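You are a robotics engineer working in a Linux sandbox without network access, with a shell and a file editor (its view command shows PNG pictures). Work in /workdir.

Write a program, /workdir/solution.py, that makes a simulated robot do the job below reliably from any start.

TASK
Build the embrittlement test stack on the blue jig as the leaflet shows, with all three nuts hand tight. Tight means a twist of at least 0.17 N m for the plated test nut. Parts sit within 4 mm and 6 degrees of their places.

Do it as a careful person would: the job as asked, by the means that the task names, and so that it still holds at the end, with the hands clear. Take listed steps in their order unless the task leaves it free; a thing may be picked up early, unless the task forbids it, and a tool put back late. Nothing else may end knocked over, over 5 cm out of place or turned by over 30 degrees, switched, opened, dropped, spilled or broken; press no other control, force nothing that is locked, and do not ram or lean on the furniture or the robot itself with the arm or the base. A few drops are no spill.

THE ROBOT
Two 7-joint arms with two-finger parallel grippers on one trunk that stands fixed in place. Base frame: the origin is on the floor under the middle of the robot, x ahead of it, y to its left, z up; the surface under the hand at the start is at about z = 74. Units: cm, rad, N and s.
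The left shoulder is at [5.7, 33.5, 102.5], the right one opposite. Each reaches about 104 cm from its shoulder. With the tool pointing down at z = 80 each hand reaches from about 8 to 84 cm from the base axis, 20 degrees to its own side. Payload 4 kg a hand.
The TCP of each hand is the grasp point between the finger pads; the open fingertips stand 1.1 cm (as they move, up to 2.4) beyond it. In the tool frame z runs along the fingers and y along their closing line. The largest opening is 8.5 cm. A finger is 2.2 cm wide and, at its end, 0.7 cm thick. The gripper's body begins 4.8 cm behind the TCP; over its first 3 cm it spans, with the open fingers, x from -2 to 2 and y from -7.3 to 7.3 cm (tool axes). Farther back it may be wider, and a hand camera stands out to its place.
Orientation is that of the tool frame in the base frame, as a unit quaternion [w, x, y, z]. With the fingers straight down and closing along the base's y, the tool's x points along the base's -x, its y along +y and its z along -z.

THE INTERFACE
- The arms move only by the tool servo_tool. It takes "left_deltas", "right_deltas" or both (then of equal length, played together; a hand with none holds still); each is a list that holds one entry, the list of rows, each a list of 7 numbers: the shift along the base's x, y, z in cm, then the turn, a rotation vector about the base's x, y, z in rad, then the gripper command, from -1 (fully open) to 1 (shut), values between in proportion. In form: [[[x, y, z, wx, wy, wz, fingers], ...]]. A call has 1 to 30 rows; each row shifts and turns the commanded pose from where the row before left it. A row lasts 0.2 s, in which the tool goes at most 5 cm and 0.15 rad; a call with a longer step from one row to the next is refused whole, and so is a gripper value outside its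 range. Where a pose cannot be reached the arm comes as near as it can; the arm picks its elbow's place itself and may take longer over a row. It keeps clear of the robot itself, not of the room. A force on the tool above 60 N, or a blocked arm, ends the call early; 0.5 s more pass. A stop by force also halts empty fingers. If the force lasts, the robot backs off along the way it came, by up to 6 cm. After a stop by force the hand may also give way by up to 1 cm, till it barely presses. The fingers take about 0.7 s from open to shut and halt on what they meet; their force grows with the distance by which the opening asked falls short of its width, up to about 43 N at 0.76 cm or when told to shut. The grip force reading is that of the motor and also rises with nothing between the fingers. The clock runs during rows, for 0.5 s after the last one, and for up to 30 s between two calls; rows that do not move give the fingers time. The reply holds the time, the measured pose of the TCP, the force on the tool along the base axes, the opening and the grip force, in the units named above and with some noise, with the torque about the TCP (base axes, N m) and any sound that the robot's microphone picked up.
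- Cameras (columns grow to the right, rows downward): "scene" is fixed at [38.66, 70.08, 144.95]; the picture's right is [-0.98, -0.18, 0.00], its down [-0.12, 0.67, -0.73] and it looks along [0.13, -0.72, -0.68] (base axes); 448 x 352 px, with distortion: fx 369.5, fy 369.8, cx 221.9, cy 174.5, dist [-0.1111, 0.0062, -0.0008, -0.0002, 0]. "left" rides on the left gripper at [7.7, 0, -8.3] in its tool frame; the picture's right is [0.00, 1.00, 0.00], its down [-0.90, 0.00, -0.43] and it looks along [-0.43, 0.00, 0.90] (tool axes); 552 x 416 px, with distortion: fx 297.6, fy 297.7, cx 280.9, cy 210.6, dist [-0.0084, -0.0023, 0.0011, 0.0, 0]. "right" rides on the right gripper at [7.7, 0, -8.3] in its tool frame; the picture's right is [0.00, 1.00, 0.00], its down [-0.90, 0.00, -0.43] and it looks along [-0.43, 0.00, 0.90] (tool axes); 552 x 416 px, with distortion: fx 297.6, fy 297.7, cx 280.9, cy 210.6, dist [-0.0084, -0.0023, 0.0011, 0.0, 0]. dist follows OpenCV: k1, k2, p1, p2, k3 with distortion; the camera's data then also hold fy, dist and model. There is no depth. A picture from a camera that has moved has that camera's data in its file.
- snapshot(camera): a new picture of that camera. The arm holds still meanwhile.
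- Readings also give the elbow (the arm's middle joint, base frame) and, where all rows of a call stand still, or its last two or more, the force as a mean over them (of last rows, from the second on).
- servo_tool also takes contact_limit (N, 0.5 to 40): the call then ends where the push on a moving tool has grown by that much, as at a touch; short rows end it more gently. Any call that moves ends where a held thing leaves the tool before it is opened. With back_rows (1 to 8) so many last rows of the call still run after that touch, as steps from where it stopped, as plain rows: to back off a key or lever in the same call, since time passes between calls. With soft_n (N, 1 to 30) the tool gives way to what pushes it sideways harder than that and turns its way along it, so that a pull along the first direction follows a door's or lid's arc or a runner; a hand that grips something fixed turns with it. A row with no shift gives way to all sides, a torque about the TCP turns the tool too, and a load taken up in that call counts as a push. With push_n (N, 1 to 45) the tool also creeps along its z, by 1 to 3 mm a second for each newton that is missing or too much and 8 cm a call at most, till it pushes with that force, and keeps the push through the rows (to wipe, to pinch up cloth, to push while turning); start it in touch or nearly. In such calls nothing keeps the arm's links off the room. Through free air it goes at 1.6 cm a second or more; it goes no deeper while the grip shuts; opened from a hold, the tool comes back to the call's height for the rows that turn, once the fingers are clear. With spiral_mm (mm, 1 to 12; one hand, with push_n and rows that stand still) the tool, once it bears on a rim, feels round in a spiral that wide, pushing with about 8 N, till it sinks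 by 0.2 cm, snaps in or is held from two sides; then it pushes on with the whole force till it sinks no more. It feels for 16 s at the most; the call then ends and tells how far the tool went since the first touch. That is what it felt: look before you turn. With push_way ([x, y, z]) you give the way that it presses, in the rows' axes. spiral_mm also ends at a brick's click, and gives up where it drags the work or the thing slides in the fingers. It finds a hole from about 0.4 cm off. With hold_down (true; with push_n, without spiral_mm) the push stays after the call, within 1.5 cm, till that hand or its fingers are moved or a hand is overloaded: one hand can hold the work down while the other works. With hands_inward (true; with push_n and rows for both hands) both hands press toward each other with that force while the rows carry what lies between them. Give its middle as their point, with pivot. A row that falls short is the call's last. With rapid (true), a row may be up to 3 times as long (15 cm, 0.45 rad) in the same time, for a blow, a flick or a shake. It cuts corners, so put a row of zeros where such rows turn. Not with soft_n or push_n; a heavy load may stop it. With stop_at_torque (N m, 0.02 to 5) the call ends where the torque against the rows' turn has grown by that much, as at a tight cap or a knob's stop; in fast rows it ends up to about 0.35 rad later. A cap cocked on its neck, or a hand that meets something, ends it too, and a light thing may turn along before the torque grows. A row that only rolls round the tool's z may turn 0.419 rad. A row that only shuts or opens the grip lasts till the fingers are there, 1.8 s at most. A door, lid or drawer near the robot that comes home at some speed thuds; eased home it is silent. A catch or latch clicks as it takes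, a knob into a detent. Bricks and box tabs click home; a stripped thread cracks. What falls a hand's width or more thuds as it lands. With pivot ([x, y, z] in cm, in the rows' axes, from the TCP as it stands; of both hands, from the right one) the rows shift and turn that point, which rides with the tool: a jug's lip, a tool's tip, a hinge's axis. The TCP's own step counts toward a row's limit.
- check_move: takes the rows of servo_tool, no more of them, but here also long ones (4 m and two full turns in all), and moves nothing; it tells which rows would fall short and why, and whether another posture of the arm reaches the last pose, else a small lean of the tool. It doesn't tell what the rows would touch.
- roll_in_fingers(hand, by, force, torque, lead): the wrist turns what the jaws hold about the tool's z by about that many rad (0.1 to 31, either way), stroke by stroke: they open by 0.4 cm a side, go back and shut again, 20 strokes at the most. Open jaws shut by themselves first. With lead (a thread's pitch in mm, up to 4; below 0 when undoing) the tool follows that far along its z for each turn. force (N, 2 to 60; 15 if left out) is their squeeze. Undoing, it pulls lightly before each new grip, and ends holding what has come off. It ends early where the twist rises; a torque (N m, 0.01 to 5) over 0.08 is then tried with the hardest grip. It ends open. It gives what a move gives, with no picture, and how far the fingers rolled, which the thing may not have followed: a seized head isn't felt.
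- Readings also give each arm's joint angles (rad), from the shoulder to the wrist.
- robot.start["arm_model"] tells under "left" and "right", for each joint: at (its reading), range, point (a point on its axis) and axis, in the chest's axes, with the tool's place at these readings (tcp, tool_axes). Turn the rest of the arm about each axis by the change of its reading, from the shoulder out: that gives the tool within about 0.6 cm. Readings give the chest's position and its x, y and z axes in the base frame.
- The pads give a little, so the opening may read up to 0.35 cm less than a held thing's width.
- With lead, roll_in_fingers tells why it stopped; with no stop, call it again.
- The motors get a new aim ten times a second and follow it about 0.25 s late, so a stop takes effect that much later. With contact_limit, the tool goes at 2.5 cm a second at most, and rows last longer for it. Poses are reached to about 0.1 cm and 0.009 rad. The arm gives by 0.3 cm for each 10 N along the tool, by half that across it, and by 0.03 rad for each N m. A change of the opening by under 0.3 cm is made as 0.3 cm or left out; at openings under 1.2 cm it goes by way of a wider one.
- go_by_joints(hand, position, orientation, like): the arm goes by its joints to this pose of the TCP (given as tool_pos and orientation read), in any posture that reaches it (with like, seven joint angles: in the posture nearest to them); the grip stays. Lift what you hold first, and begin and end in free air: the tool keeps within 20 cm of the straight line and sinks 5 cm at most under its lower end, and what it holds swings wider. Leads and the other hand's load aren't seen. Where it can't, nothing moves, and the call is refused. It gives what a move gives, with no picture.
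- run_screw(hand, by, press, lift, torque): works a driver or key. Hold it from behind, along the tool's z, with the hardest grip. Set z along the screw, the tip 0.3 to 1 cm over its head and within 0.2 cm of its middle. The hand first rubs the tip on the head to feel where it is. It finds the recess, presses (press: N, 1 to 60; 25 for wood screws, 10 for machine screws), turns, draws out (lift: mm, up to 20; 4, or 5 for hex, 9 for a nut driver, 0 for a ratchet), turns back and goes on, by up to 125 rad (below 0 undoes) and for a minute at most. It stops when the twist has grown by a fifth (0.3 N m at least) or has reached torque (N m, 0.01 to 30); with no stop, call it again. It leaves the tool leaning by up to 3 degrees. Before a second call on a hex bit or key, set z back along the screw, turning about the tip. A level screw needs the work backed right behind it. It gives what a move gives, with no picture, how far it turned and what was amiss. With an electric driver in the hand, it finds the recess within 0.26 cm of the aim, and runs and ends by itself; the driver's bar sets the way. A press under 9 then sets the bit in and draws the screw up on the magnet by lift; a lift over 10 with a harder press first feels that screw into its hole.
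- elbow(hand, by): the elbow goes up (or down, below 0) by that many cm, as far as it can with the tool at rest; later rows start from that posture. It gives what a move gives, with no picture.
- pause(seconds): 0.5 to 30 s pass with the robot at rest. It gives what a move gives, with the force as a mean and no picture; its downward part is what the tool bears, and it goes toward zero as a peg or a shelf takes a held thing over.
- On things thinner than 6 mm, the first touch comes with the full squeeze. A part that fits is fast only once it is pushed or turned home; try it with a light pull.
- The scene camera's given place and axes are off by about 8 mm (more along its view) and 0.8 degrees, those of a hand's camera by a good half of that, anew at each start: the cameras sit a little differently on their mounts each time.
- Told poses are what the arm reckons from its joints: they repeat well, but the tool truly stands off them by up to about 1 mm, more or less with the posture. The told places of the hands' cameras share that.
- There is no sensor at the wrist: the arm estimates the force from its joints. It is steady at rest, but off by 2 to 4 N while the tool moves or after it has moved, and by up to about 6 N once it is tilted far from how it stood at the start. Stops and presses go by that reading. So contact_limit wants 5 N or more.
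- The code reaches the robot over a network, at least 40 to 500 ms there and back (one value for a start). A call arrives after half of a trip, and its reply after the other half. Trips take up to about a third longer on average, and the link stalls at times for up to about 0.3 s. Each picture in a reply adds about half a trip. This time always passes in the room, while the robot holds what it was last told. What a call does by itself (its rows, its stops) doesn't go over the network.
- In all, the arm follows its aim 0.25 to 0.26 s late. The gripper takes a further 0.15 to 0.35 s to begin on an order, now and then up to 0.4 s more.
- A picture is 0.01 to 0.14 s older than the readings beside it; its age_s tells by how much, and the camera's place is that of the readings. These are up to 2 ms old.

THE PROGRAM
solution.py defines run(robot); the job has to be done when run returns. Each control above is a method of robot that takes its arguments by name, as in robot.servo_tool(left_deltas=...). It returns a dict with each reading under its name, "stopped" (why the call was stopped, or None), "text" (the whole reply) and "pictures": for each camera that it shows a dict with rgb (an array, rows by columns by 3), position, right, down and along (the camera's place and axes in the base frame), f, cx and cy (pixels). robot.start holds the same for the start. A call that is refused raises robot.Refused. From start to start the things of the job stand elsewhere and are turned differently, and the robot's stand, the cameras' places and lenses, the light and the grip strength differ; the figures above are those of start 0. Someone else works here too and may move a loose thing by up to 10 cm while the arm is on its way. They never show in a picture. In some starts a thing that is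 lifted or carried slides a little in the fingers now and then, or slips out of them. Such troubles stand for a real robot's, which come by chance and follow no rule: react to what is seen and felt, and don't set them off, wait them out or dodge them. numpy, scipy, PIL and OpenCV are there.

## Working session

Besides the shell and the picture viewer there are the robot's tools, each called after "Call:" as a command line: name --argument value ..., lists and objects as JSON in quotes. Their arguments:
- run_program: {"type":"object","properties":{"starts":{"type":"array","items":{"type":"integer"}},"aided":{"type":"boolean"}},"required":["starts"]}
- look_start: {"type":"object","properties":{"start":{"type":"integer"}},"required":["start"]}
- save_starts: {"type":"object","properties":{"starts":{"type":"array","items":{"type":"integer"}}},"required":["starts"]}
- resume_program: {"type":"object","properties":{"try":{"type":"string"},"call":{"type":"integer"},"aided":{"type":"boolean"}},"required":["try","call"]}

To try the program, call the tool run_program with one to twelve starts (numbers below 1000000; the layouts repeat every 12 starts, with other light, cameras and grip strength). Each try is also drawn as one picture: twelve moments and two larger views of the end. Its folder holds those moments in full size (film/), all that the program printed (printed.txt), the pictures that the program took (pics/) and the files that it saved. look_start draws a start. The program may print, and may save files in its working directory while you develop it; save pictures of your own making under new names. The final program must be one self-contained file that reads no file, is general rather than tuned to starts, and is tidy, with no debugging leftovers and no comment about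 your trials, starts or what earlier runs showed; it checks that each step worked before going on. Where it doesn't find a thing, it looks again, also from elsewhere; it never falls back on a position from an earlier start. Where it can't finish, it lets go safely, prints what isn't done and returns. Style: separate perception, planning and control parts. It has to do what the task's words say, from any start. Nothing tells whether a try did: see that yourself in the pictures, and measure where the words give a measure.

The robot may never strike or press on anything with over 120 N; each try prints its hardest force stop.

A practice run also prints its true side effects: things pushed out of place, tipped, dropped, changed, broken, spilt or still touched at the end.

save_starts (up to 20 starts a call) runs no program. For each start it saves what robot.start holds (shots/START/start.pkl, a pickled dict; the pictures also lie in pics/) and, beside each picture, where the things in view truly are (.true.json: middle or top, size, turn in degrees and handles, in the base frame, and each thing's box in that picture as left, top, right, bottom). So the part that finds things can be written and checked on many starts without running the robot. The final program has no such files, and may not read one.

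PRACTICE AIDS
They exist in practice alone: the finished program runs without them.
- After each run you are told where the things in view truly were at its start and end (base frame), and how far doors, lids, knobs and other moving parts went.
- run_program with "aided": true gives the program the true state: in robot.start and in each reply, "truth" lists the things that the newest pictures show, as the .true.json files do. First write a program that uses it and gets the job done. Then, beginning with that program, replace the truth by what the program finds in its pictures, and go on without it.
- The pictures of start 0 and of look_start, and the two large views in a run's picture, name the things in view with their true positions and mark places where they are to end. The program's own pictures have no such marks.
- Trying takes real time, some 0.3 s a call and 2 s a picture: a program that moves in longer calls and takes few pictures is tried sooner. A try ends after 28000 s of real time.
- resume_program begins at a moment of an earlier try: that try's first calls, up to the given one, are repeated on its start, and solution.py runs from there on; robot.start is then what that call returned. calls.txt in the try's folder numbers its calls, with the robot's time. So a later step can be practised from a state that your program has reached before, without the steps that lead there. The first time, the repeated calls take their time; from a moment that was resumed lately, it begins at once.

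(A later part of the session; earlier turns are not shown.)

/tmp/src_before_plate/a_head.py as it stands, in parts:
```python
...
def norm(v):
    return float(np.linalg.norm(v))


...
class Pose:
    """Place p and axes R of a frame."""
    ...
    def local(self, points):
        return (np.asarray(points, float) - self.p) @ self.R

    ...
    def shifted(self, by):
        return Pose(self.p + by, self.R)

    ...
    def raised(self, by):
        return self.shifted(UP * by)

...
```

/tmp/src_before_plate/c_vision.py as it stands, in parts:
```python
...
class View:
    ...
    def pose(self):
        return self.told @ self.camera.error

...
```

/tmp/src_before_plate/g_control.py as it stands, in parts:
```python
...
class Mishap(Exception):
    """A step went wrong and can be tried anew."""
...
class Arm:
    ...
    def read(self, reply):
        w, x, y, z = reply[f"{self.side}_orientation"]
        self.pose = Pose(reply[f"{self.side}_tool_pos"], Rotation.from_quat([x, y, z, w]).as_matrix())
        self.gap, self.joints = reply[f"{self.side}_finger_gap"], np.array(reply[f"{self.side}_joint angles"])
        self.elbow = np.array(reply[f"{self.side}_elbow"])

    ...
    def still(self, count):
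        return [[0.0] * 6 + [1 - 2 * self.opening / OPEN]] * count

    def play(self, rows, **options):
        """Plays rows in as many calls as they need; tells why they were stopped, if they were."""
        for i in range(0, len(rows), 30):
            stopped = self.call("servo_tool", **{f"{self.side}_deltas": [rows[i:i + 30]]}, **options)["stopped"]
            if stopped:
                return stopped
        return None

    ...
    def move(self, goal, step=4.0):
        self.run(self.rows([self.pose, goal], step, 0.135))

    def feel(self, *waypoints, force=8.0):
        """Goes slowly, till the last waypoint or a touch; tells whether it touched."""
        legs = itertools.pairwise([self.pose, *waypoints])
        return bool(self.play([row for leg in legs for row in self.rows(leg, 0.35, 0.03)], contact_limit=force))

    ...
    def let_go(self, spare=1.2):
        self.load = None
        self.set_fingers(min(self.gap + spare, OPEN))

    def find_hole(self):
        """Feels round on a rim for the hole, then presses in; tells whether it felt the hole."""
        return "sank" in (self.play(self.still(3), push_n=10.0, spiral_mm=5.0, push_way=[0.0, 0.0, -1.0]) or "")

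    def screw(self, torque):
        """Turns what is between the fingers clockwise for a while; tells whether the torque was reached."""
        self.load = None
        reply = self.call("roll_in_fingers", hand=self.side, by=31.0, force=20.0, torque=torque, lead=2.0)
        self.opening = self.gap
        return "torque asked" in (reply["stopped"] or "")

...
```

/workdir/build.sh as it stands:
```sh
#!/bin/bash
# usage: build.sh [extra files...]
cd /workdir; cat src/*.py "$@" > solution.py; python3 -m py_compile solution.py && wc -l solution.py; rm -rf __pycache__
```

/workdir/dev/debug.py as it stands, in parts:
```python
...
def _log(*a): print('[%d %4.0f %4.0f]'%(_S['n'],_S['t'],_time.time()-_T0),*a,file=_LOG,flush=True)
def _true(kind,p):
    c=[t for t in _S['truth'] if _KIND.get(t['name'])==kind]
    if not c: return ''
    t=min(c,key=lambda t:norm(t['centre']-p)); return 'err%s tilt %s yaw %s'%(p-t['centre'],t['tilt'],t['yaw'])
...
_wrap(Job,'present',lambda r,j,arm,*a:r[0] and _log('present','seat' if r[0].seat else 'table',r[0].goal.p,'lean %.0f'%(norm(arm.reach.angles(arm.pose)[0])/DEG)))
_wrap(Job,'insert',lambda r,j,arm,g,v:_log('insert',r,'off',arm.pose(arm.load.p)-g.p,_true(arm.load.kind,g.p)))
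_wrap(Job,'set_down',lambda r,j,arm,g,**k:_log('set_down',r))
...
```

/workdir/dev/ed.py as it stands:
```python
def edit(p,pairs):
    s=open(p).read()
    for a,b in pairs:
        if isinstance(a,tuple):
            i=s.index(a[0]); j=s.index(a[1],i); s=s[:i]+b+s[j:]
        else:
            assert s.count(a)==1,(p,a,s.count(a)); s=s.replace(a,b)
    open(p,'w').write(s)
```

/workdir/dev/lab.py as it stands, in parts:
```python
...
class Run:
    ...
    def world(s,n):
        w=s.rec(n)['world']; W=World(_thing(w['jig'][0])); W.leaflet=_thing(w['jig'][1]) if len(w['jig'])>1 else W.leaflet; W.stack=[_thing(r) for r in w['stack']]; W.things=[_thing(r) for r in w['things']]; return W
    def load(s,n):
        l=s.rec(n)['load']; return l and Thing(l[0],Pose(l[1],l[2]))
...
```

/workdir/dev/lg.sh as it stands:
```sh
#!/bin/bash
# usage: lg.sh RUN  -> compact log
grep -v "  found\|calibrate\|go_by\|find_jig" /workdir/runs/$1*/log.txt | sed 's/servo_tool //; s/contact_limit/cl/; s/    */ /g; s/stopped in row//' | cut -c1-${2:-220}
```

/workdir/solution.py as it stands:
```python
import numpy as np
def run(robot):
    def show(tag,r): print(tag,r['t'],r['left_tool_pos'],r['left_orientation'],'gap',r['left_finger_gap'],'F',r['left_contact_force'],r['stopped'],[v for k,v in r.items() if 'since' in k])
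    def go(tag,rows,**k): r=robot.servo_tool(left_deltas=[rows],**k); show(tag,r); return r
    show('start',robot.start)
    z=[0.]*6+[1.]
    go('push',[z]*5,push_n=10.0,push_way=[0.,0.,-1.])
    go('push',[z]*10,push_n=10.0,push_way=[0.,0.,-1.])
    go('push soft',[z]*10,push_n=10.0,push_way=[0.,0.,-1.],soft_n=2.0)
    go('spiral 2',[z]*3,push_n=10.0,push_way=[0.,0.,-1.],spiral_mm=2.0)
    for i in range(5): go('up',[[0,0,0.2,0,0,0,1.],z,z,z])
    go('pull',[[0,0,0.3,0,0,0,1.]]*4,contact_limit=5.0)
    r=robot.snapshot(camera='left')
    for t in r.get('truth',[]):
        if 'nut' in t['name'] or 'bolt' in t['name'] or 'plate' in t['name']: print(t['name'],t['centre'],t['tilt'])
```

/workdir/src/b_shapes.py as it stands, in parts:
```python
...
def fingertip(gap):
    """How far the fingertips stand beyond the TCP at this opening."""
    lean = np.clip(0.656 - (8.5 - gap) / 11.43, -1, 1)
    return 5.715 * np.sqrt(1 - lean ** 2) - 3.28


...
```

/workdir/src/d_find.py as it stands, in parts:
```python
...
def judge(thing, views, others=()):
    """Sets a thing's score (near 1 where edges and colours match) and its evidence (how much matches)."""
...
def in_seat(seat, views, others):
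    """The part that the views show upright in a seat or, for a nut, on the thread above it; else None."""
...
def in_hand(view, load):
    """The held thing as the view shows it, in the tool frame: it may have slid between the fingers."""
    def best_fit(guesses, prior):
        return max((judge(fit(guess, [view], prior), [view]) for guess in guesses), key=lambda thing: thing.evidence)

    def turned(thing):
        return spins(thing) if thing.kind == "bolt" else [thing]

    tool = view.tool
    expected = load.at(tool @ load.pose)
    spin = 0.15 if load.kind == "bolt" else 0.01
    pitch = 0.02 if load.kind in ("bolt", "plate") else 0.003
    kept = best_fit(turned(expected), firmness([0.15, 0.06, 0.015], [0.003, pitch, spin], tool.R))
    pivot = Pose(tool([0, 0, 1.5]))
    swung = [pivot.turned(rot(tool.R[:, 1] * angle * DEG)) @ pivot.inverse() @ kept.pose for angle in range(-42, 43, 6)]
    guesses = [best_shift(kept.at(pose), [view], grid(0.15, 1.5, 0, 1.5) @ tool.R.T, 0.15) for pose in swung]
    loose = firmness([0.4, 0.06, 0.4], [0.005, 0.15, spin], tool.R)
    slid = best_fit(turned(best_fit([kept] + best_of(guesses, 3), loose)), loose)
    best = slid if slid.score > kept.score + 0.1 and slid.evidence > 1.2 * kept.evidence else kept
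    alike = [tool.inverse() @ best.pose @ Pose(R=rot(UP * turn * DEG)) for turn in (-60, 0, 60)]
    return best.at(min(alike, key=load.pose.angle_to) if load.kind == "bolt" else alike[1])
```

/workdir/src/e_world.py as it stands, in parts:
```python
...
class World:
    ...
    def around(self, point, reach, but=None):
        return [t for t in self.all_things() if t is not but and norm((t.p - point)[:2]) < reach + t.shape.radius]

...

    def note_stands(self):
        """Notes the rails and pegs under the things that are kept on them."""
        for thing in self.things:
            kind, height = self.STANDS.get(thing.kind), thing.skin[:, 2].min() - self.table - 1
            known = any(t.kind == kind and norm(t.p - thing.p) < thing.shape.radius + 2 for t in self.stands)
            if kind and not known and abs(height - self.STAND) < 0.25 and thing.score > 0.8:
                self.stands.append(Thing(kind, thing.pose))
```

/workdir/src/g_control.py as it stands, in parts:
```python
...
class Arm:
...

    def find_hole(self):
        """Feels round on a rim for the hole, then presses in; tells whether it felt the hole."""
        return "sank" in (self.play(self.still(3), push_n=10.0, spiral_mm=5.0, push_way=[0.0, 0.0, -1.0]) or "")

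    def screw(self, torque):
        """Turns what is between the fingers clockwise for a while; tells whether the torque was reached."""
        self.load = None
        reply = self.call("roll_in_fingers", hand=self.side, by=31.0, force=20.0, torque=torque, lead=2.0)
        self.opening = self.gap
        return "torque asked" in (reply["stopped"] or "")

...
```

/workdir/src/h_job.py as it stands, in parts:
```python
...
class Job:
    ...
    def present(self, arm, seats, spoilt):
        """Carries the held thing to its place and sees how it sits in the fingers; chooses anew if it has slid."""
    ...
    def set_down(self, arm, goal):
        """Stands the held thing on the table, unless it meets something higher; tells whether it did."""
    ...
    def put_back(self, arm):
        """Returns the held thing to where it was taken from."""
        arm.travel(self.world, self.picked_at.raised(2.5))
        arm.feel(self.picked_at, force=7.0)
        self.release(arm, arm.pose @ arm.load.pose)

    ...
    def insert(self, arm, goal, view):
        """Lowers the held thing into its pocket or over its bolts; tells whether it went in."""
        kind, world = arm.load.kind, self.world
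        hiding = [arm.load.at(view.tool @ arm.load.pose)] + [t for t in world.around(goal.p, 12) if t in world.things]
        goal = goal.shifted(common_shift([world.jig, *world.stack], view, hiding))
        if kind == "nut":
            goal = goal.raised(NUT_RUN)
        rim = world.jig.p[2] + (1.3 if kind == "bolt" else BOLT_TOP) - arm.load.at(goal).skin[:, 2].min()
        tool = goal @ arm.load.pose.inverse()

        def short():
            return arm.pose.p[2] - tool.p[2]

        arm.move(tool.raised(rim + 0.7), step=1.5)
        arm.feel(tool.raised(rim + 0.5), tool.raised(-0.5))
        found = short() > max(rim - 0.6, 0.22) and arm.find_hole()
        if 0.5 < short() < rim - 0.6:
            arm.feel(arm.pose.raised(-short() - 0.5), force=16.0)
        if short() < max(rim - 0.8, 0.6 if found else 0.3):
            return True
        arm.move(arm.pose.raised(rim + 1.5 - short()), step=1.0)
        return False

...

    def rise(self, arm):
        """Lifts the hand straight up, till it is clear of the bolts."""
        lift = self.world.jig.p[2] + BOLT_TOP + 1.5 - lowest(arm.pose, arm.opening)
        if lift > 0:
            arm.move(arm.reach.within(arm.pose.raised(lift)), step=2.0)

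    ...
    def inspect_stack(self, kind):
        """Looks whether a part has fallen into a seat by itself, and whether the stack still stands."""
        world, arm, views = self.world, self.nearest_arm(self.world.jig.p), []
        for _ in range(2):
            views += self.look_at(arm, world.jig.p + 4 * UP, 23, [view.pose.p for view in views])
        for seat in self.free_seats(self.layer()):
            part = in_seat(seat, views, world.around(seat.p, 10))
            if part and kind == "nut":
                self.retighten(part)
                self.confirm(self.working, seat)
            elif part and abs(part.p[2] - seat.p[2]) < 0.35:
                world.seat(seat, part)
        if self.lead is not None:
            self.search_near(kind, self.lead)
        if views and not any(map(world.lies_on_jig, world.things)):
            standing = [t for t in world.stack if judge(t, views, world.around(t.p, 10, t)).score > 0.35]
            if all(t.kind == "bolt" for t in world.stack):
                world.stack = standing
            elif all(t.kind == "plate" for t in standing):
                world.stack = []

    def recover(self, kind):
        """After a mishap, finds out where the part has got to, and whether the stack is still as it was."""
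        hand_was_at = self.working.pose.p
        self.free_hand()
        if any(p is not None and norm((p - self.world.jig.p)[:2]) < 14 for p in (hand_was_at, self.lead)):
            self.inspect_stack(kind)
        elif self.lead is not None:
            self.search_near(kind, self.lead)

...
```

```bash
cd /workdir && cat > /tmp/e.py <<'EOF'
exec(open('dev/ed.py').read())
edit('src/d_find.py',[
("""    best = slid if slid.score > kept.score + 0.1 and slid.evidence > 1.2 * kept.evidence else kept
""","""    lead = 0.22 if load.kind in ("bolt", "nut") else 0.1       # reflections on polished steel feign edges
    best = slid if slid.score > kept.score + lead and slid.evidence > 1.2 * kept.evidence else kept
"""),
])
edit('src/e_world.py',[
("""    def note_stands(self):""","""    def check_stack(self, views):
        \"\"\"Strikes from the stack the bolts and washers that are gone from its top, or all of it if it has toppled.\"\"\"
        def is_seen(part):
            others = self.around(part.p, 10, part)
            return judge(part, views, others).score > 0.35 or part.kind != "bolt" and in_seat(part, views, others)

        def is_covered(part):
            later = self.stack[self.stack.index(part) + 1:]
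            return any(t.kind == "plate" or norm((t.p - part.p)[:2]) < 1 for t in later)

        if views and not any(map(self.lies_on_jig, self.things)):
            seen = [t for t in self.stack if t.kind != "plate" and is_seen(t)]
            self.stack = [t for t in self.stack
                          if seen and (t in seen or t.kind not in ("bolt", "washer") or is_covered(t))]

    def note_stands(self):"""),
])
edit('src/g_control.py',[
(("    def find_hole(self):","    def screw("),'''    def find_hole(self, width):
        """Feels round on a rim, in a spiral so many mm wide, then presses in; tells whether it felt the hole."""
        rim = self.pose.p[2]
        stopped = self.play(self.still(3), push_n=10.0, spiral_mm=width, push_way=[0.0, 0.0, -1.0])
        return "sank" in (stopped or "") or self.pose.p[2] < rim - 0.25

    def draw_up(self, height):
        """Lifts the tool straight to this height, also where friction holds it back at first."""
        for _ in range(4):
            if self.pose.p[2] < height - 0.3:
                self.move(self.pose.raised(height - self.pose.p[2]), step=0.7)

'''),
])
edit('src/h_job.py',[
(("        if views and not any(map(world.lies_on_jig","    def recover("),"        world.check_stack(views)\n\n"),
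('''"""Lowers the held thing into its pocket or over its bolts; tells whether it went in."""''','''"""Lowers the held thing into its pocket, over its bolts or onto its thread."""'''),
(("        found = short() > max(rim - 0.6, 0.22)","    def rise("),'''        landed = arm.pose
        found = short() > max(rim - 0.6, 0.22) and arm.find_hole(3.0 if kind == "nut" else 5.0)
        if 0.5 < short() < rim - 0.6:
            arm.feel(arm.pose.raised(-short() - 0.5), force=16.0)
        if short() > max(rim - 0.8, 0.6 if found else 0.3):
            arm.move(Pose([*landed.p[:2], arm.pose.p[2]], arm.pose.R))
            arm.draw_up(max(landed.p[2], tool.p[2] + rim) + 2.0)
            raise Mishap(f"the {kind} does not go into its place")
        if kind == "nut" and norm(arm.pose.local(goal.p)[:2]) > 0.2:    # the wrist has to turn about the bolt
            arm.let_go()
            arm.move(Pose(goal.p - (fingertip(arm.width) - HOLDS["nut"][0].depth) * arm.pose.axis, arm.pose.R))

    def deliver(self, arm, seats):
        """Puts the held thing into a seat, which is returned, or else sets it down to be taken anew."""
        spoilt = []
        while len(spoilt) < 3:
            placing, view = self.present(arm, seats, spoilt)
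            if not placing:
                break
            if placing.seat:
                self.insert(arm, placing.goal, view)
                return placing.seat
            if self.set_down(arm, placing.goal):
                return None
            spoilt.append(placing.goal.p)
        self.failed_poses.append(self.picked_at)
        self.put_back(arm)
        return None

'''),
])
edit('dev/debug.py',[("_log('insert',r,'off',arm.pose(arm.load.p)-g.p,_true(arm.load.kind,g.p))","_log('insert','off',arm.load and arm.pose(arm.load.p)-g.p,arm.pose.p,arm.load and _true(arm.load.kind,g.p))")])
EOF
python3 /tmp/e.py && ./build.sh && cat dev/mkstate.py && dev/lg.sh 019_start105 200 | sed -n '/ 309 /,+14p'; dev/lg.sh 019_start100 200 | grep -A12 "in_hand 362"
```

```text
2175 solution.py
# usage: mkstate.py RUN VIEW  -> dev/state.py (state as known at that view)
from lab import *
import base64
name,n=sys.argv[1],int(sys.argv[2]); r=Run(name); n=max(i for i in r.ids if i<=n); W=full_world(r,n)
s=start_of(int(name.split('start')[1]))
pk=lambda ts:[(t.kind,t.p.tolist(),t.pose.R.tolist(),float(t.score),float(t.evidence)) for t in ts]
cams={}
for side in SIDES:
    q=[q for q in r.recs if q['side']==side and q['n']<=max(n,60)][-1]; cams[side]=(q['error'][0].tolist(),q['error'][1].tolist(),float(q['cast']))
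st=dict(jig=pk([W.jig,W.leaflet]),stack=pk(W.stack),things=pk(W.things),stands=pk(W.stands),cams=cams,side=r.rec(n)['side'],model=s['arm_model'],cp=s['chest position'],ca=s['chest axes'])
open('state.py','w').write('''
# ---- dev: restored state ----
_ST=__import__('pickle').loads(__import__('base64').b64decode(%r))
def _t(r):
    t=Thing(r[0],Pose(r[1],r[2]),r[3]); t.evidence=r[4]; return t
_oreach=Reach.__init__
Reach.__init__=lambda s,start,side:_oreach(s,{'arm_model':_ST['model'],'chest position':_ST['cp'],'chest axes':_ST['ca']},side)
def _prep(j):
    W=j.world=World(_t(_ST['jig'][0])); W.leaflet=_t(_ST['jig'][1])
    W.stack,W.things,W.stands=([_t(r) for r in _ST[k]] for k in ('stack','things','stands'))
    for side,(p,R,c) in _ST['cams'].items(): j.arms[side].camera.error=Pose(p,R); j.arms[side].camera.cast=c
    j.working=j.arms[_ST['side']]
Job.prepare=_prep
'''%base64.b64encode(pickle.dumps(st)).decode())
print('view',n,'side',st['side'],[th(t) for t in W.things],len(W.stack))
[159  309  389] examine [69.72 37.56 76.2 ] ('sleeve',) [157, 159] ['sleeve[69.73 37.56 76.21] t0 y0 s1.14 e12.7 ']
[160  309  390] grasp left sleeve[69.73 37.56 76.21] t0 y0 s1.14 e12.7 tcp [69.73 37.56 77.91] lean 0 spin 86 open 4.7 w 2.9 slack 9.0 seat cost 0.3
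[164  317  395] {'cl': 8.0} [69.72, 37.59, 77.9] gap 4.73 F [-0.5, -0.7, -0.8]  
[166  321  400] picked gap 2.99 load [0.01 0. 1.71] 
[169  325  405] in_hand 169 d [-0.04  0. -0.  ] rot [ 0.02 -0.15 -0.  ] s0.99 
[169  325  405] present seat [54.48 10.45 79.97] lean 0
[169  325  405] shift [ 0.03 -0.03  0.  ] 
[171  331  415] {'cl': 8.0} [54.54, 10.46, 81.71] gap 2.99 F [-1.2, 1.8, -2.6]  20 (left hand): TOUCH 
[171  331  415] insert True off [0.1  0.02 0.03] 
[175  336  423] in_seat [175] ('d', array([ 0.03, -0.02,  0.07]), 's0.65') 
[179  343  429] examine [75.25 31.81 75.78] ('sleeve',) [177, 179] ['sleeve[75.22 31.78 75.8 ] t25 y-1 s1.09 e11.6 ']
[180  343  431] grasp left sleeve[75.22 31.78 75.8 ] t25 y-1 s1.09 e11.6 tcp [75.11 32.01 77.5 ] lean 9 spin 158 open 4.7 w 2.9 slack 5.8 DETOUR cost 7.7
[184  350  436] {'cl': 8.0} [75.12, 32.12, 77.43] gap 4.73 F [-0.9, -1.3, -1.6]  
[186  354  441] picked gap 2.81 load [-0.08  0. 1.74] 
[189  360  450] in_hand 189 d [ 0. 0.01 -0.01] rot [ 0. -0.01  0.  ] s1.25 
[309  548  718] in_hand 309 d [ 0.42  0.02 -0.45] rot [-0.06  2.35 -0.07] s0.73 
[312  550  721] in_hand 312 d [ 0. -0.01 -0.  ] rot [-0.01  0.01 -0.01] s0.65 
[312  550  721] present seat [54.5  -0.55 83.37] lean 2
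[312  550  721] shift [0. 0.05 0.  ] 
[314  553  726] {'cl': 8.0} [54.72, -0.42, 87.09] gap 2.41 F [-1.3, -0.2, 1.8]  4 (right hand): TOUCH 
[315  571  791] {'push_n': 10.0, 'spiral_mm': 5.0, 'push_way': [0.0, 0.0, -1.0]} [54.43, -0.57, 86.56] gap 2.41 F [-3.7, 7.9, 7.3]  {'the right tool went since the first touch': [-0.3, -0.16, -0.52]}
[316  572  796] insert False off [-0.1  -0.8 2.55] 
[319  573  798] in_hand 319 d [-0.52  0.03  0.55] rot [-0.02 -2.48 -0.07] s0.65 
[322  575  801] in_hand 322 d [ 0. -0.01  0.  ] rot [-0. 0.01 -0.05] s0.59 
[322  575  801] present seat [54.49  4.95 83.37] lean 0
[322  575  801] shift [0.03 0.01 0.  ] 
[324  578  807] {'cl': 8.0} [54.38, 4.98, 86.59] gap 2.41 F [-0.7, -0.3, 6.1]  
[324  578  807] insert True off [0.09 0.05 1.09] 
[325  645  971] roll_in_fingers (17.977, '') [54.42, 4.88, 86.11] gap 3.6 F [-1.0, -0.8, 2.0]  
[326  705 1103] roll_in_fingers (12.741, '') [54.56, 5.03, 85.72] gap 3.6 F [-1.1, -0.7, 1.4]  
[362 1059 1637] in_hand 362 d [-1.62  0.02  1.6 ] rot [ -0.03 -27.88 0.07] s0.70 
[365 1063 1642] in_hand 365 d [ 0.01 -0. -0.  ] rot [-0. 0. 0.04] s0.77 
[365 1063 1642] present table [44.49  1.02 74.72] lean 28
[367 1068 1647] {'cl': 7.0} [44.78, 0.88, 77.0] gap 2.4 F [-0.3, -2.9, -1.6]  11 (right hand): TOUCH 
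[369 1072 1650] set_down True
[373 1079 1657] examine [44.49  1.02 74.72] ('nut',) [371, 373] ['nut[43.58  1.47 74.73] t0 y0 s1.04 e8.7 ']
[376 1088 1663] grasp left nut[43.58  1.47 74.73] t0 y0 s1.04 e8.7 tcp [43.58  1.47 76.67] lean 0 spin 71 open 4.2 w 2.4 slack 23.8 seat cost 0.6
[380 1096 1669] {'cl': 8.0} [43.56, 1.52, 76.65] gap 4.16 F [-0.2, -0.7, 0.5]  
[382 1100 1673] picked gap 2.4 load [-0. 0. 1.94] 
[385 1103 1678] in_hand 385 d [-0.05 -0.03 -0.  ] rot [-0.01 -0.03  0.08] s0.59 
[385 1103 1678] present seat [59.49  0.49 83.37] lean 0
[385 1103 1678] shift [ 0.06 -0.01  0.  ] 
[387 1107 1684] {'cl': 8.0} [59.47, 0.51, 86.57] gap 2.4 F [-2.2, 0.7, 6.7]  
```

```bash
cd /workdir/dev && python3 mkstate.py 019_start103 398 && cat > nuterr.py <<'EOF'

# ---- dev: wrong in-hand estimates for nuts ----
_ERR=[(0.33,0,-0.35),(-0.3,0,0.35),(0.9,0,0),(0.1,0.3,0)]
_oins=Job.insert
def _ins(j,arm,goal,view):
    if arm.load.kind=='nut' and _ERR:
        e=_ERR.pop(0); _log('ERR',e); arm.load=arm.load.at(arm.load.pose.shifted(np.array(e)))
    return _oins(j,arm,goal,view)
Job.insert=_ins
_oadd=Job.add_part; _FIRST=[1]
def _add(j,kind,seats):
    if _FIRST: _FIRST.pop(); j.lead=j.world.jig.p; raise Mishap('test')
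    return _oadd(j,kind,seats)
Job.add_part=_add
EOF
cd .. && ./build.sh dev/debug.py dev/state.py dev/nuterr.py
```

```text
view 398 side left ['ring[57.99 38.43 75.5 ] t0 y0 s1.00 e10.2', 'ring[57.96 25.39 75.48] t0 y0 s1.02 e11.2', 'ring[57.85 31.91 75.47] t0 y-0 s0.94 e9.4', 'nut[41.48  9.79 74.71] t0 y61 s1.07 e9.2', 'washer[51.25  0.97 74.14] t0 y-0 s1.10 e9.4', 'nut[ 74.81 -18.14  75.72] t0 y29 s0.78 e4.2', 'nut[ 70.46 -24.41  75.17] t91 y85 s0.71 e2.8'] 11
2285 solution.py
```

Call:
resume_program --try "runs/019_start103" --call 398 --aided true

```text
start 103: the program ran to its end; ended at 1986 s after 259 calls; force stops 0; side effects: none; picture: runs/021_start103/film.png
truly, at the start (base frame, cm): hardened plate middle [69.5, 20.0, 76.3], turned -90.0 degrees; hardened plate middle [69.5, 0.0, 76.3], turned -90.0 degrees; plated test bolt middle [63.2, 25.0, 78.7], turned -117.0 degrees; spacer sleeve middle [69.7, 33.4, 76.2], turned -76.0 degrees; hardened washer middle [58.0, -5.5, 76.0], turned -90.0 degrees; plated test bolt middle [44.2, 44.4, 77.7], turned 120.0 degrees; spacer sleeve middle [78.3, 34.2, 76.2], turned -144.0 degrees; hardened washer middle [58.0, -12.0, 76.0], turned -90.0 degrees; plated test bolt middle [72.9, 46.0, 77.7], turned -32.0 degrees; spacer sleeve middle [75.7, 21.3, 76.2], turned 43.0 degrees; hardened washer middle [58.0, -18.5, 76.0], turned -90.0 degrees; plated test nut middle [74.8, -18.2, 75.7], turned -90.0 degrees; plated test nut middle [56.2, -24.6, 74.7], turned 11.0 degrees; plated test nut middle [70.5, -24.4, 75.2], turned -7.0 degrees; bolt jig middle [59.5, 10.0, 76.3], turned -90.0 degrees; beige kit board middle [66.5, 10.0, 75.0], turned -90.0 degrees
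truly, at the end (base frame, cm): hardened plate middle [59.5, 10.1, 81.8], turned -90.0 degrees; hardened plate middle [59.6, 10.0, 78.3], turned -90.0 degrees; plated test bolt middle [59.5, 4.5, 80.5], turned -154.0 degrees; hardened washer middle [59.5, 4.5, 82.5], turned -29.0 degrees; plated test bolt middle [59.5, 15.5, 80.5], turned 87.0 degrees; spacer sleeve middle [59.5, 4.5, 80.0], turned -177.0 degrees; hardened washer middle [59.5, 15.5, 82.5], turned -66.0 degrees; plated test bolt middle [59.5, 10.0, 80.5], turned -34.0 degrees; hardened washer middle [59.5, 10.0, 82.5], turned -72.0 degrees; plated test nut middle [59.5, 4.5, 83.4], turned 30.0 degrees; plated test nut middle [59.5, 10.0, 83.4], turned 33.0 degrees; plated test nut middle [59.5, 15.5, 83.4], turned -19.0 degrees
Trying anew: test
Trying anew: the nut is not to be seen where it was
Trying anew: the nut did not come tight
Trying anew: the nut does not go into its place
The stack is built and its three nuts are tight.
calls 259 sim 1985.6 real 2446 cpu 61 MB 179
```

```bash
cd /workdir && dev/lg.sh 021_start103 210 | grep -v "find_fallen\|examine\|shift\|in_seat .* None"
```

```text
[0 0  105] recover
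[17  728  136] inspected ['bolt[59.44 15.49 80.46] t0 y-89 s0.70 e1.2', 'bolt[59.44  9.99 80.46] t0 y-92 s0.74 e1.2', 'bolt[59.45  4.49 80.46] t0 y-89 s0.88 e1.8', 'plate[59.44  9.99 78.21] t0 y-90 s0.89 e8.8',
[22  735  142] grasp left washer[51.18  1.01 74.13] t0 y0 s1.13 e10.4 tcp [51.18  1.01 76.41] lean 0 spin 35 open 5.0 w 3.2 slack 18.5 seat cost 1.2
[26  743  147] {'cl': 8.0} [51.19, 1.1, 76.4] gap 4.99 F [1.7, -0.3, -1.1]  
[28  746  151] picked gap 3.16 load [ 0.04 -0. 2.29] err[-0.15 -0.06 -0.1 ] tilt 179 yaw -44.0
[31  749  155] in_hand 31 d [-0.16  0.01 -0.01] rot [ 0. -0.09 -0.  ] s0.83 err[ 0.02  0.04 -0.06] tilt 179 yaw -30.0
[31  749  155] present seat [59.45  4.49 82.41] lean 0
[33  753  163] {'cl': 8.0} [59.36, 4.5, 84.69] gap 3.12 F [0.2, 0.2, 0.3]  10 (left hand): TOUCH 
[33  753  163] insert off [ 0.02  0.04 -0.01] [59.36  4.5  84.69] err[-0.05 -0.01 -0.09] tilt 180 yaw -30.0
[37  757  168] in_seat [37] ('d', array([-0.07, -0.02,  0.18]), 's0.92') err[-0.05 -0.01 -0.09] tilt 180 yaw -30.0
[42  763  173] grasp left nut[41.3 0.25 74.7 ] t0 y29 s1.04 e8.4 tcp [41.3 0.25 76.64] lean 0 spin 42 open 4.2 w 2.4 slack 25.6 seat cost 0.5
[46  770  178] {'cl': 8.0} [41.29, 0.23, 76.64] gap 4.25 F [-1.1, 0.3, -0.8]  
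[48  773  181] picked gap 2.42 load [-0.01  0. 1.93] err[-0.01 -0. -0.05] tilt 0 yaw 28.0
[51  776  185] in_hand 51 d [-0.02 -0.03 -0.  ] rot [-0. -0.01  0.19] s0.65 err[ 0.05 -0.07 -0.02] tilt 0 yaw 45.0
[51  776  185] present seat [59.44  9.99 83.36] lean 0
[51  776  185] ERR (0.33, 0, -0.35)
[53  779  189] {'cl': 8.0} [59.87, 10.06, 86.91] gap 2.42 F [-0.4, 1.3, -1.0]  5 (left hand): TOUCH 
[54  796  247] {'push_n': 10.0, 'spiral_mm': 3.0, 'push_way': [0.0, 0.0, -1.0]} [59.46, 9.94, 86.5] gap 2.42 F [1.4, 0.0, 6.7]  {'the left tool went since the first touch': [-0.39, -0.1, -0.44]}
[54  796  247] insert off [-0.28 -0.16  1.56] [59.46  9.94 86.5 ] err[-0.06 -0.01 -1.24] tilt 0 yaw 46.0
[55  856  376] roll_in_fingers (13.265, '') [59.46, 10.0, 86.26] gap 3.59 F [1.1, -0.3, -1.7]  
[56  916  498] roll_in_fingers (12.566, '') [59.53, 9.93, 85.95] gap 3.59 F [-0.2, -0.2, -1.6]  
[57  982  635] roll_in_fingers (11.886, '') [59.45, 9.98, 85.6] gap 3.59 F [1.3, 0.0, -0.3] the twist at the wrist rose to the torque asked for 
[60  985  638] in_seat [60] ('d', array([-0.02,  0.02,  0.03]), 's1.01') err[-0.06 -0.01 -0.04] tilt 0 yaw 32.0
[66  997  653] grasp right nut[ 74.77 -18.21  75.72] t0 y29 s0.95 e7.4 tcp [ 74.77 -18.21  77.66] lean 0 spin 73 open 4.2 w 2.4 slack 3.0 seat cost 1.3
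[68 1004  657] MISHAP pick the nut is not to be seen where it was
[68 1004  657] recover
[87 1056  716] grasp right nut[74.78 -9.37 75.67] t3 y-148 s1.06 e8.8 tcp [74.53 -9.63 77.85] lean 11 spin 132 open 4.2 w 2.4 slack 5.9 DETOUR cost 8.0
[91 1062  720] {'cl': 8.0} [74.53, -9.67, 77.82] gap 4.21 F [-0.2, 1.0, 1.8]  
[93 1065  725] picked gap 2.46 load [-0.03 -0. 2.21] err[-0.09 -0.02 -0.05] tilt 0 yaw -88.0
[96 1070  732] in_hand 96 d [ 0.02  0.02 -0.  ] rot [ 0.01 -0.06 -0.05] s0.73 err[ 0.01  0.04 -0.09] tilt 3 yaw 30.0
[96 1070  732] present table [41.45  0.97 74.71] lean 10
[98 1073  735] {'cl': 7.0} [41.89, 0.9, 76.89] gap 2.42 F [-0.8, -0.1, 0.6]  6 (right hand): TOUCH 
[100 1076  737] set_down True
[107 1089  747] grasp left nut[41.47  0.93 74.71] t0 y-31 s1.04 e8.4 tcp [41.47  0.93 76.66] lean 0 spin 42 open 4.2 w 2.4 slack 26.0 seat cost 0.5
[111 1096  751] {'cl': 8.0} [41.43, 0.95, 76.62] gap 4.25 F [0.9, 0.7, -0.3]  
[113 1099  754] picked gap 2.42 load [-0.01 -0. 1.92] err[-0.01  0.01 -0.08] tilt 0 yaw 30.0
[116 1102  758] in_hand 116 d [ 0.02 -0.02 -0.  ] rot [-0. -0.01  0.12] s0.60 err[-0.01 -0. -0.05] tilt 0 yaw 45.0
[116 1102  758] present seat [59.45  4.49 83.36] lean 0
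[116 1102  758] ERR (-0.3, 0, 0.35)
[118 1104  762] {'cl': 8.0} [59.15, 4.43, 86.93] gap 2.42 F [-0.5, -0.9, 5.5]  
[120 1107  766] insert off None [59.44  4.48 85.91] None
[121 1182  937] roll_in_fingers (13.439, '') [59.45, 4.48, 85.83] gap 2.5 F [1.4, -0.7, -0.3]  
[122 1227 1047] roll_in_fingers (5.585, '') [59.48, 4.47, 85.9] gap 2.5 F [1.3, 0.1, 0.3] it turns too hard, or the strokes slip, at about 0.27 N m 
[123 1267 1129] roll_in_fingers (3.613, '') [59.49, 4.4, 85.91] gap 2.5 F [1.2, 0.1, -2.3] it turns too hard, or the strokes slip, at about 0.28 N m 
[124 1300 1206] roll_in_fingers (4.102, '') [59.44, 4.48, 85.92] gap 2.5 F [-0.2, 0.9, 0.4] it turns too hard, or the strokes slip, at about 0.29 N m 
[125 1360 1338] roll_in_fingers (10.821, '') [59.5, 4.48, 85.88] gap 2.5 F [0.0, -0.4, -0.4]  
[125 1360 1338] MISHAP add_part the nut did not come tight
[125 1360 1338] recover
[144 1403 1385] inspected ['bolt[59.44 15.49 80.46] t0 y-89 s0.52 e0.3', 'bolt[59.44  9.99 80.46] t0 y-92 s0.73 e1.0', 'bolt[59.45  4.49 80.46] t0 y-89 s0.51 e0.2', 'plate[59.44  9.99 78.21] t0 y-90 s0.89 e8.8'
[149 1416 1395] grasp left nut[48.91  8.46 74.7 ] t0 y34 s1.05 e9.0 tcp [48.91  8.46 76.64] lean 0 spin 34 open 4.2 w 2.4 slack 24.4 seat cost 0.4
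[153 1422 1400] {'cl': 8.0} [48.95, 8.46, 76.68] gap 4.25 F [0.1, -0.6, 0.0]  
[155 1425 1403] picked gap 2.42 load [0.02 0. 1.98] err[-0.01  0.02 -0.  ] tilt 0 yaw 34.0
[158 1428 1407] in_hand 158 d [ 0. -0.02  0.  ] rot [-0. -0.03  0.05] s0.51 err[-0.02 -0.02 -0.08] tilt 0 yaw 45.0
[158 1428 1407] present seat [59.45  4.49 83.36] lean 0
[158 1428 1407] ERR (0.9, 0, 0)
[160 1431 1412] {'cl': 8.0} [60.29, 4.77, 86.95] gap 2.42 F [0.9, -1.0, -1.6]  5 (left hand): TOUCH 
[161 1448 1470] {'push_n': 10.0, 'spiral_mm': 3.0, 'push_way': [0.0, 0.0, -1.0]} [60.01, 4.7, 86.97] gap 2.42 F [1.1, -3.6, 7.6]  {'the left tool went since the first touch': [-0.32, -0.07, 0.0]}
[164 1451 1476] MISHAP insert the nut does not go into its place
[164 1451 1476] recover
[167 1454 1480] in_hand 167 d [-1.04  0.01  0.16] rot [-0.05 -2.05  0.08] s0.71 err[ 0.12 -0.08 -0.24] tilt 1 yaw 30.0
[170 1456 1482] in_hand 170 d [ 0.  0. -0.] rot [-0.01 -0.01  0.02] s0.71 err[ 0.19  0. -0.27] tilt 2 yaw 30.0
[170 1456 1482] present table [41.45  0.97 74.71] lean 2
[172 1459 1487] {'cl': 7.0} [41.44, 0.96, 76.72] gap 2.42 F [1.7, -0.5, -0.6]  6 (left hand): TOUCH 
[174 1462 1489] set_down True
[192 1497 1521] inspected ['bolt[59.44 15.49 80.46] t0 y-89 s0.56 e0.5', 'bolt[59.44  9.99 80.46] t0 y-92 s0.75 e1.1', 'bolt[59.45  4.49 80.46] t0 y-89 s0.49 e0.2', 'plate[59.44  9.99 78.21] t0 y-90 s0.89 e8.8'
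[197 1504 1528] grasp left nut[41.32  0.97 74.69] t0 y30 s1.02 e8.1 tcp [41.32  0.97 76.63] lean 0 spin 42 open 4.2 w 2.4 slack 26.1 seat cost 0.5
[201 1512 1533] {'cl': 8.0} [41.34, 0.99, 76.68] gap 4.21 F [0.7, -1.2, -0.3]  
[203 1515 1536] picked gap 2.42 load [-0.02  0. 2.  ] err[ 0.04  0.02 -0.11] tilt 0 yaw 30.0
[206 1518 1540] in_hand 206 d [-0.01 -0.03  0.  ] rot [-0.01 -0.04  0.1 ] s0.61 err[-0.01 -0.1  -0.07] tilt 0 yaw 45.0
[206 1518 1540] present seat [59.45  4.49 83.36] lean 0
[206 1518 1540] ERR (0.1, 0.3, 0)
[208 1521 1546] {'cl': 8.0} [59.67, 4.21, 87.0] gap 2.42 F [1.0, -1.0, 1.2]  5 (left hand): TOUCH 
[209 1538 1605] {'push_n': 10.0, 'spiral_mm': 3.0, 'push_way': [0.0, 0.0, -1.0]} [59.5, 4.53, 86.52] gap 2.42 F [-1.8, -1.6, 7.7]  {'the left tool went since the first touch': [-0.19, 0.31, -0.44]}
[209 1538 1605] insert off [-0.12  0.27  1.16] [59.5 4.53 86.52] err[-0.05 -0.01 -1.24] tilt 0 yaw 46.0
[210 1598 1733] roll_in_fingers (13.265, '') [59.55, 4.48, 86.27] gap 3.59 F [0.3, -0.7, -1.3]  
[211 1658 1858] roll_in_fingers (12.566, '') [59.5, 4.5, 85.93] gap 3.59 F [0.7, -0.2, -1.6]  
[212 1724 1995] roll_in_fingers (12.078, '') [59.53, 4.53, 85.75] gap 3.59 F [1.0, 0.3, -0.7] the twist at the wrist rose to the torque asked for 
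[215 1727 1998] in_seat [215] ('d', array([-0.01,  0.01, -0.01]), 's0.97') err[-0.05 -0.01 -0.04] tilt 0 yaw 30.0
[221 1738 2010] grasp right nut[ 70.5  -24.48  75.16] t91 y144 s0.68 e2.9 tcp [ 70.37 -25.67  76.75] lean 39 spin 61 open 4.6 w 2.8 slack 10.4 DETOUR cost 10.6
[225 1747 2015] {'cl': 8.0} [70.32, -25.63, 76.75] gap 4.64 F [0.6, 1.0, -0.2]  
[227 1750 2018] picked gap 2.77 load [-0.12  0. 2.01] err[-0.04 -0.08 -0.08] tilt 90 yaw -7.0
[230 1755 2025] in_hand 230 d [-0.06  0. -0.  ] rot [-0. 0.01  0.08] s1.02 err[ 0.07 -0.03  0.12] tilt 2 yaw 0.0
[230 1755 2025] present table [41.45  0.97 74.71] lean 50
[232 1758 2027] {'cl': 7.0} [40.67, 2.41, 76.36] gap 2.77 F [-1.2, 3.2, 2.6]  
[234 1761 2029] set_down True
[241 1776 2040] grasp left nut[41.48  1.17 74.71] t0 y-120 s1.08 e9.0 tcp [41.48  1.17 76.65] lean 0 spin 72 open 4.2 w 2.4 slack 26.1 seat cost 0.6
[245 1783 2045] {'cl': 8.0} [41.52, 1.16, 76.66] gap 4.21 F [0.1, -0.4, -1.4]  
[247 1786 2048] picked gap 2.42 load [0.08 0. 1.94] err[ 0.02 -0.06  0.02] tilt 0 yaw 0.0
[250 1789 2053] in_hand 250 d [-0. -0.02 -0.  ] rot [-0.01 -0.02  0.12] s0.62 err[-0.02 -0.08 -0.05] tilt 0 yaw 0.0
[250 1789 2053] present seat [59.44 15.49 83.36] lean 0
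[252 1792 2058] {'cl': 8.0} [59.55, 15.52, 86.53] gap 2.42 F [1.0, 0.3, 0.0]  5 (left hand): TOUCH 
[252 1792 2058] insert off [ 0.05 -0.03  1.23] [59.55 15.52 86.53] err[-0.06 -0.01 -1.24] tilt 0 yaw 0.0
[253 1852 2183] roll_in_fingers (13.614, '') [59.55, 15.48, 86.22] gap 3.59 F [0.6, -0.6, -1.1]  
[254 1925 2324] roll_in_fingers (15.708, '') [59.49, 15.49, 85.74] gap 3.59 F [2.5, 1.0, -1.7]  
[255 1979 2440] roll_in_fingers (8.308, '') [59.48, 15.59, 85.56] gap 3.59 F [1.1, -0.6, -0.6] the twist at the wrist rose to the torque asked for 
[258 1982 2444] in_seat [258] ('d', array([0.01, 0.01, 0.03]), 's1.00') err[-0.06 -0.01 -0.04] tilt 0 yaw -19.0
[259 1986 2446] end
```

```bash
cd /workdir && cat > /tmp/e.py <<'EOF'
exec(open('dev/ed.py').read())
edit('src/g_control.py',[
('''"""Turns what is between the fingers clockwise for a while; tells whether the torque was reached."""''','''"""Turns the nut between the fingers clockwise for a while; tells whether the torque was reached."""'''),
("""        self.opening = self.gap
        return "torque asked\"""","""        self.opening = self.gap
        if self.gap < 2.85:     # the jaws end 0.8 cm wider than what they turned
            raise Mishap("the nut is no longer on its bolt")
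        return "torque asked\""""),
])
EOF
python3 /tmp/e.py && grep -h "roll_in_fingers" runs/01[3-9]*/log.txt runs/02*/log.txt | grep -o "gap [0-9.]*" | sort | uniq -c; ./build.sh dev/debug.py
```

```text
      5 gap 2.5
     17 gap 3.59
     78 gap 3.6
      2 gap 3.63
     10 gap 3.64
      8 gap 3.65
      2 gap 3.73
2260 solution.py
```

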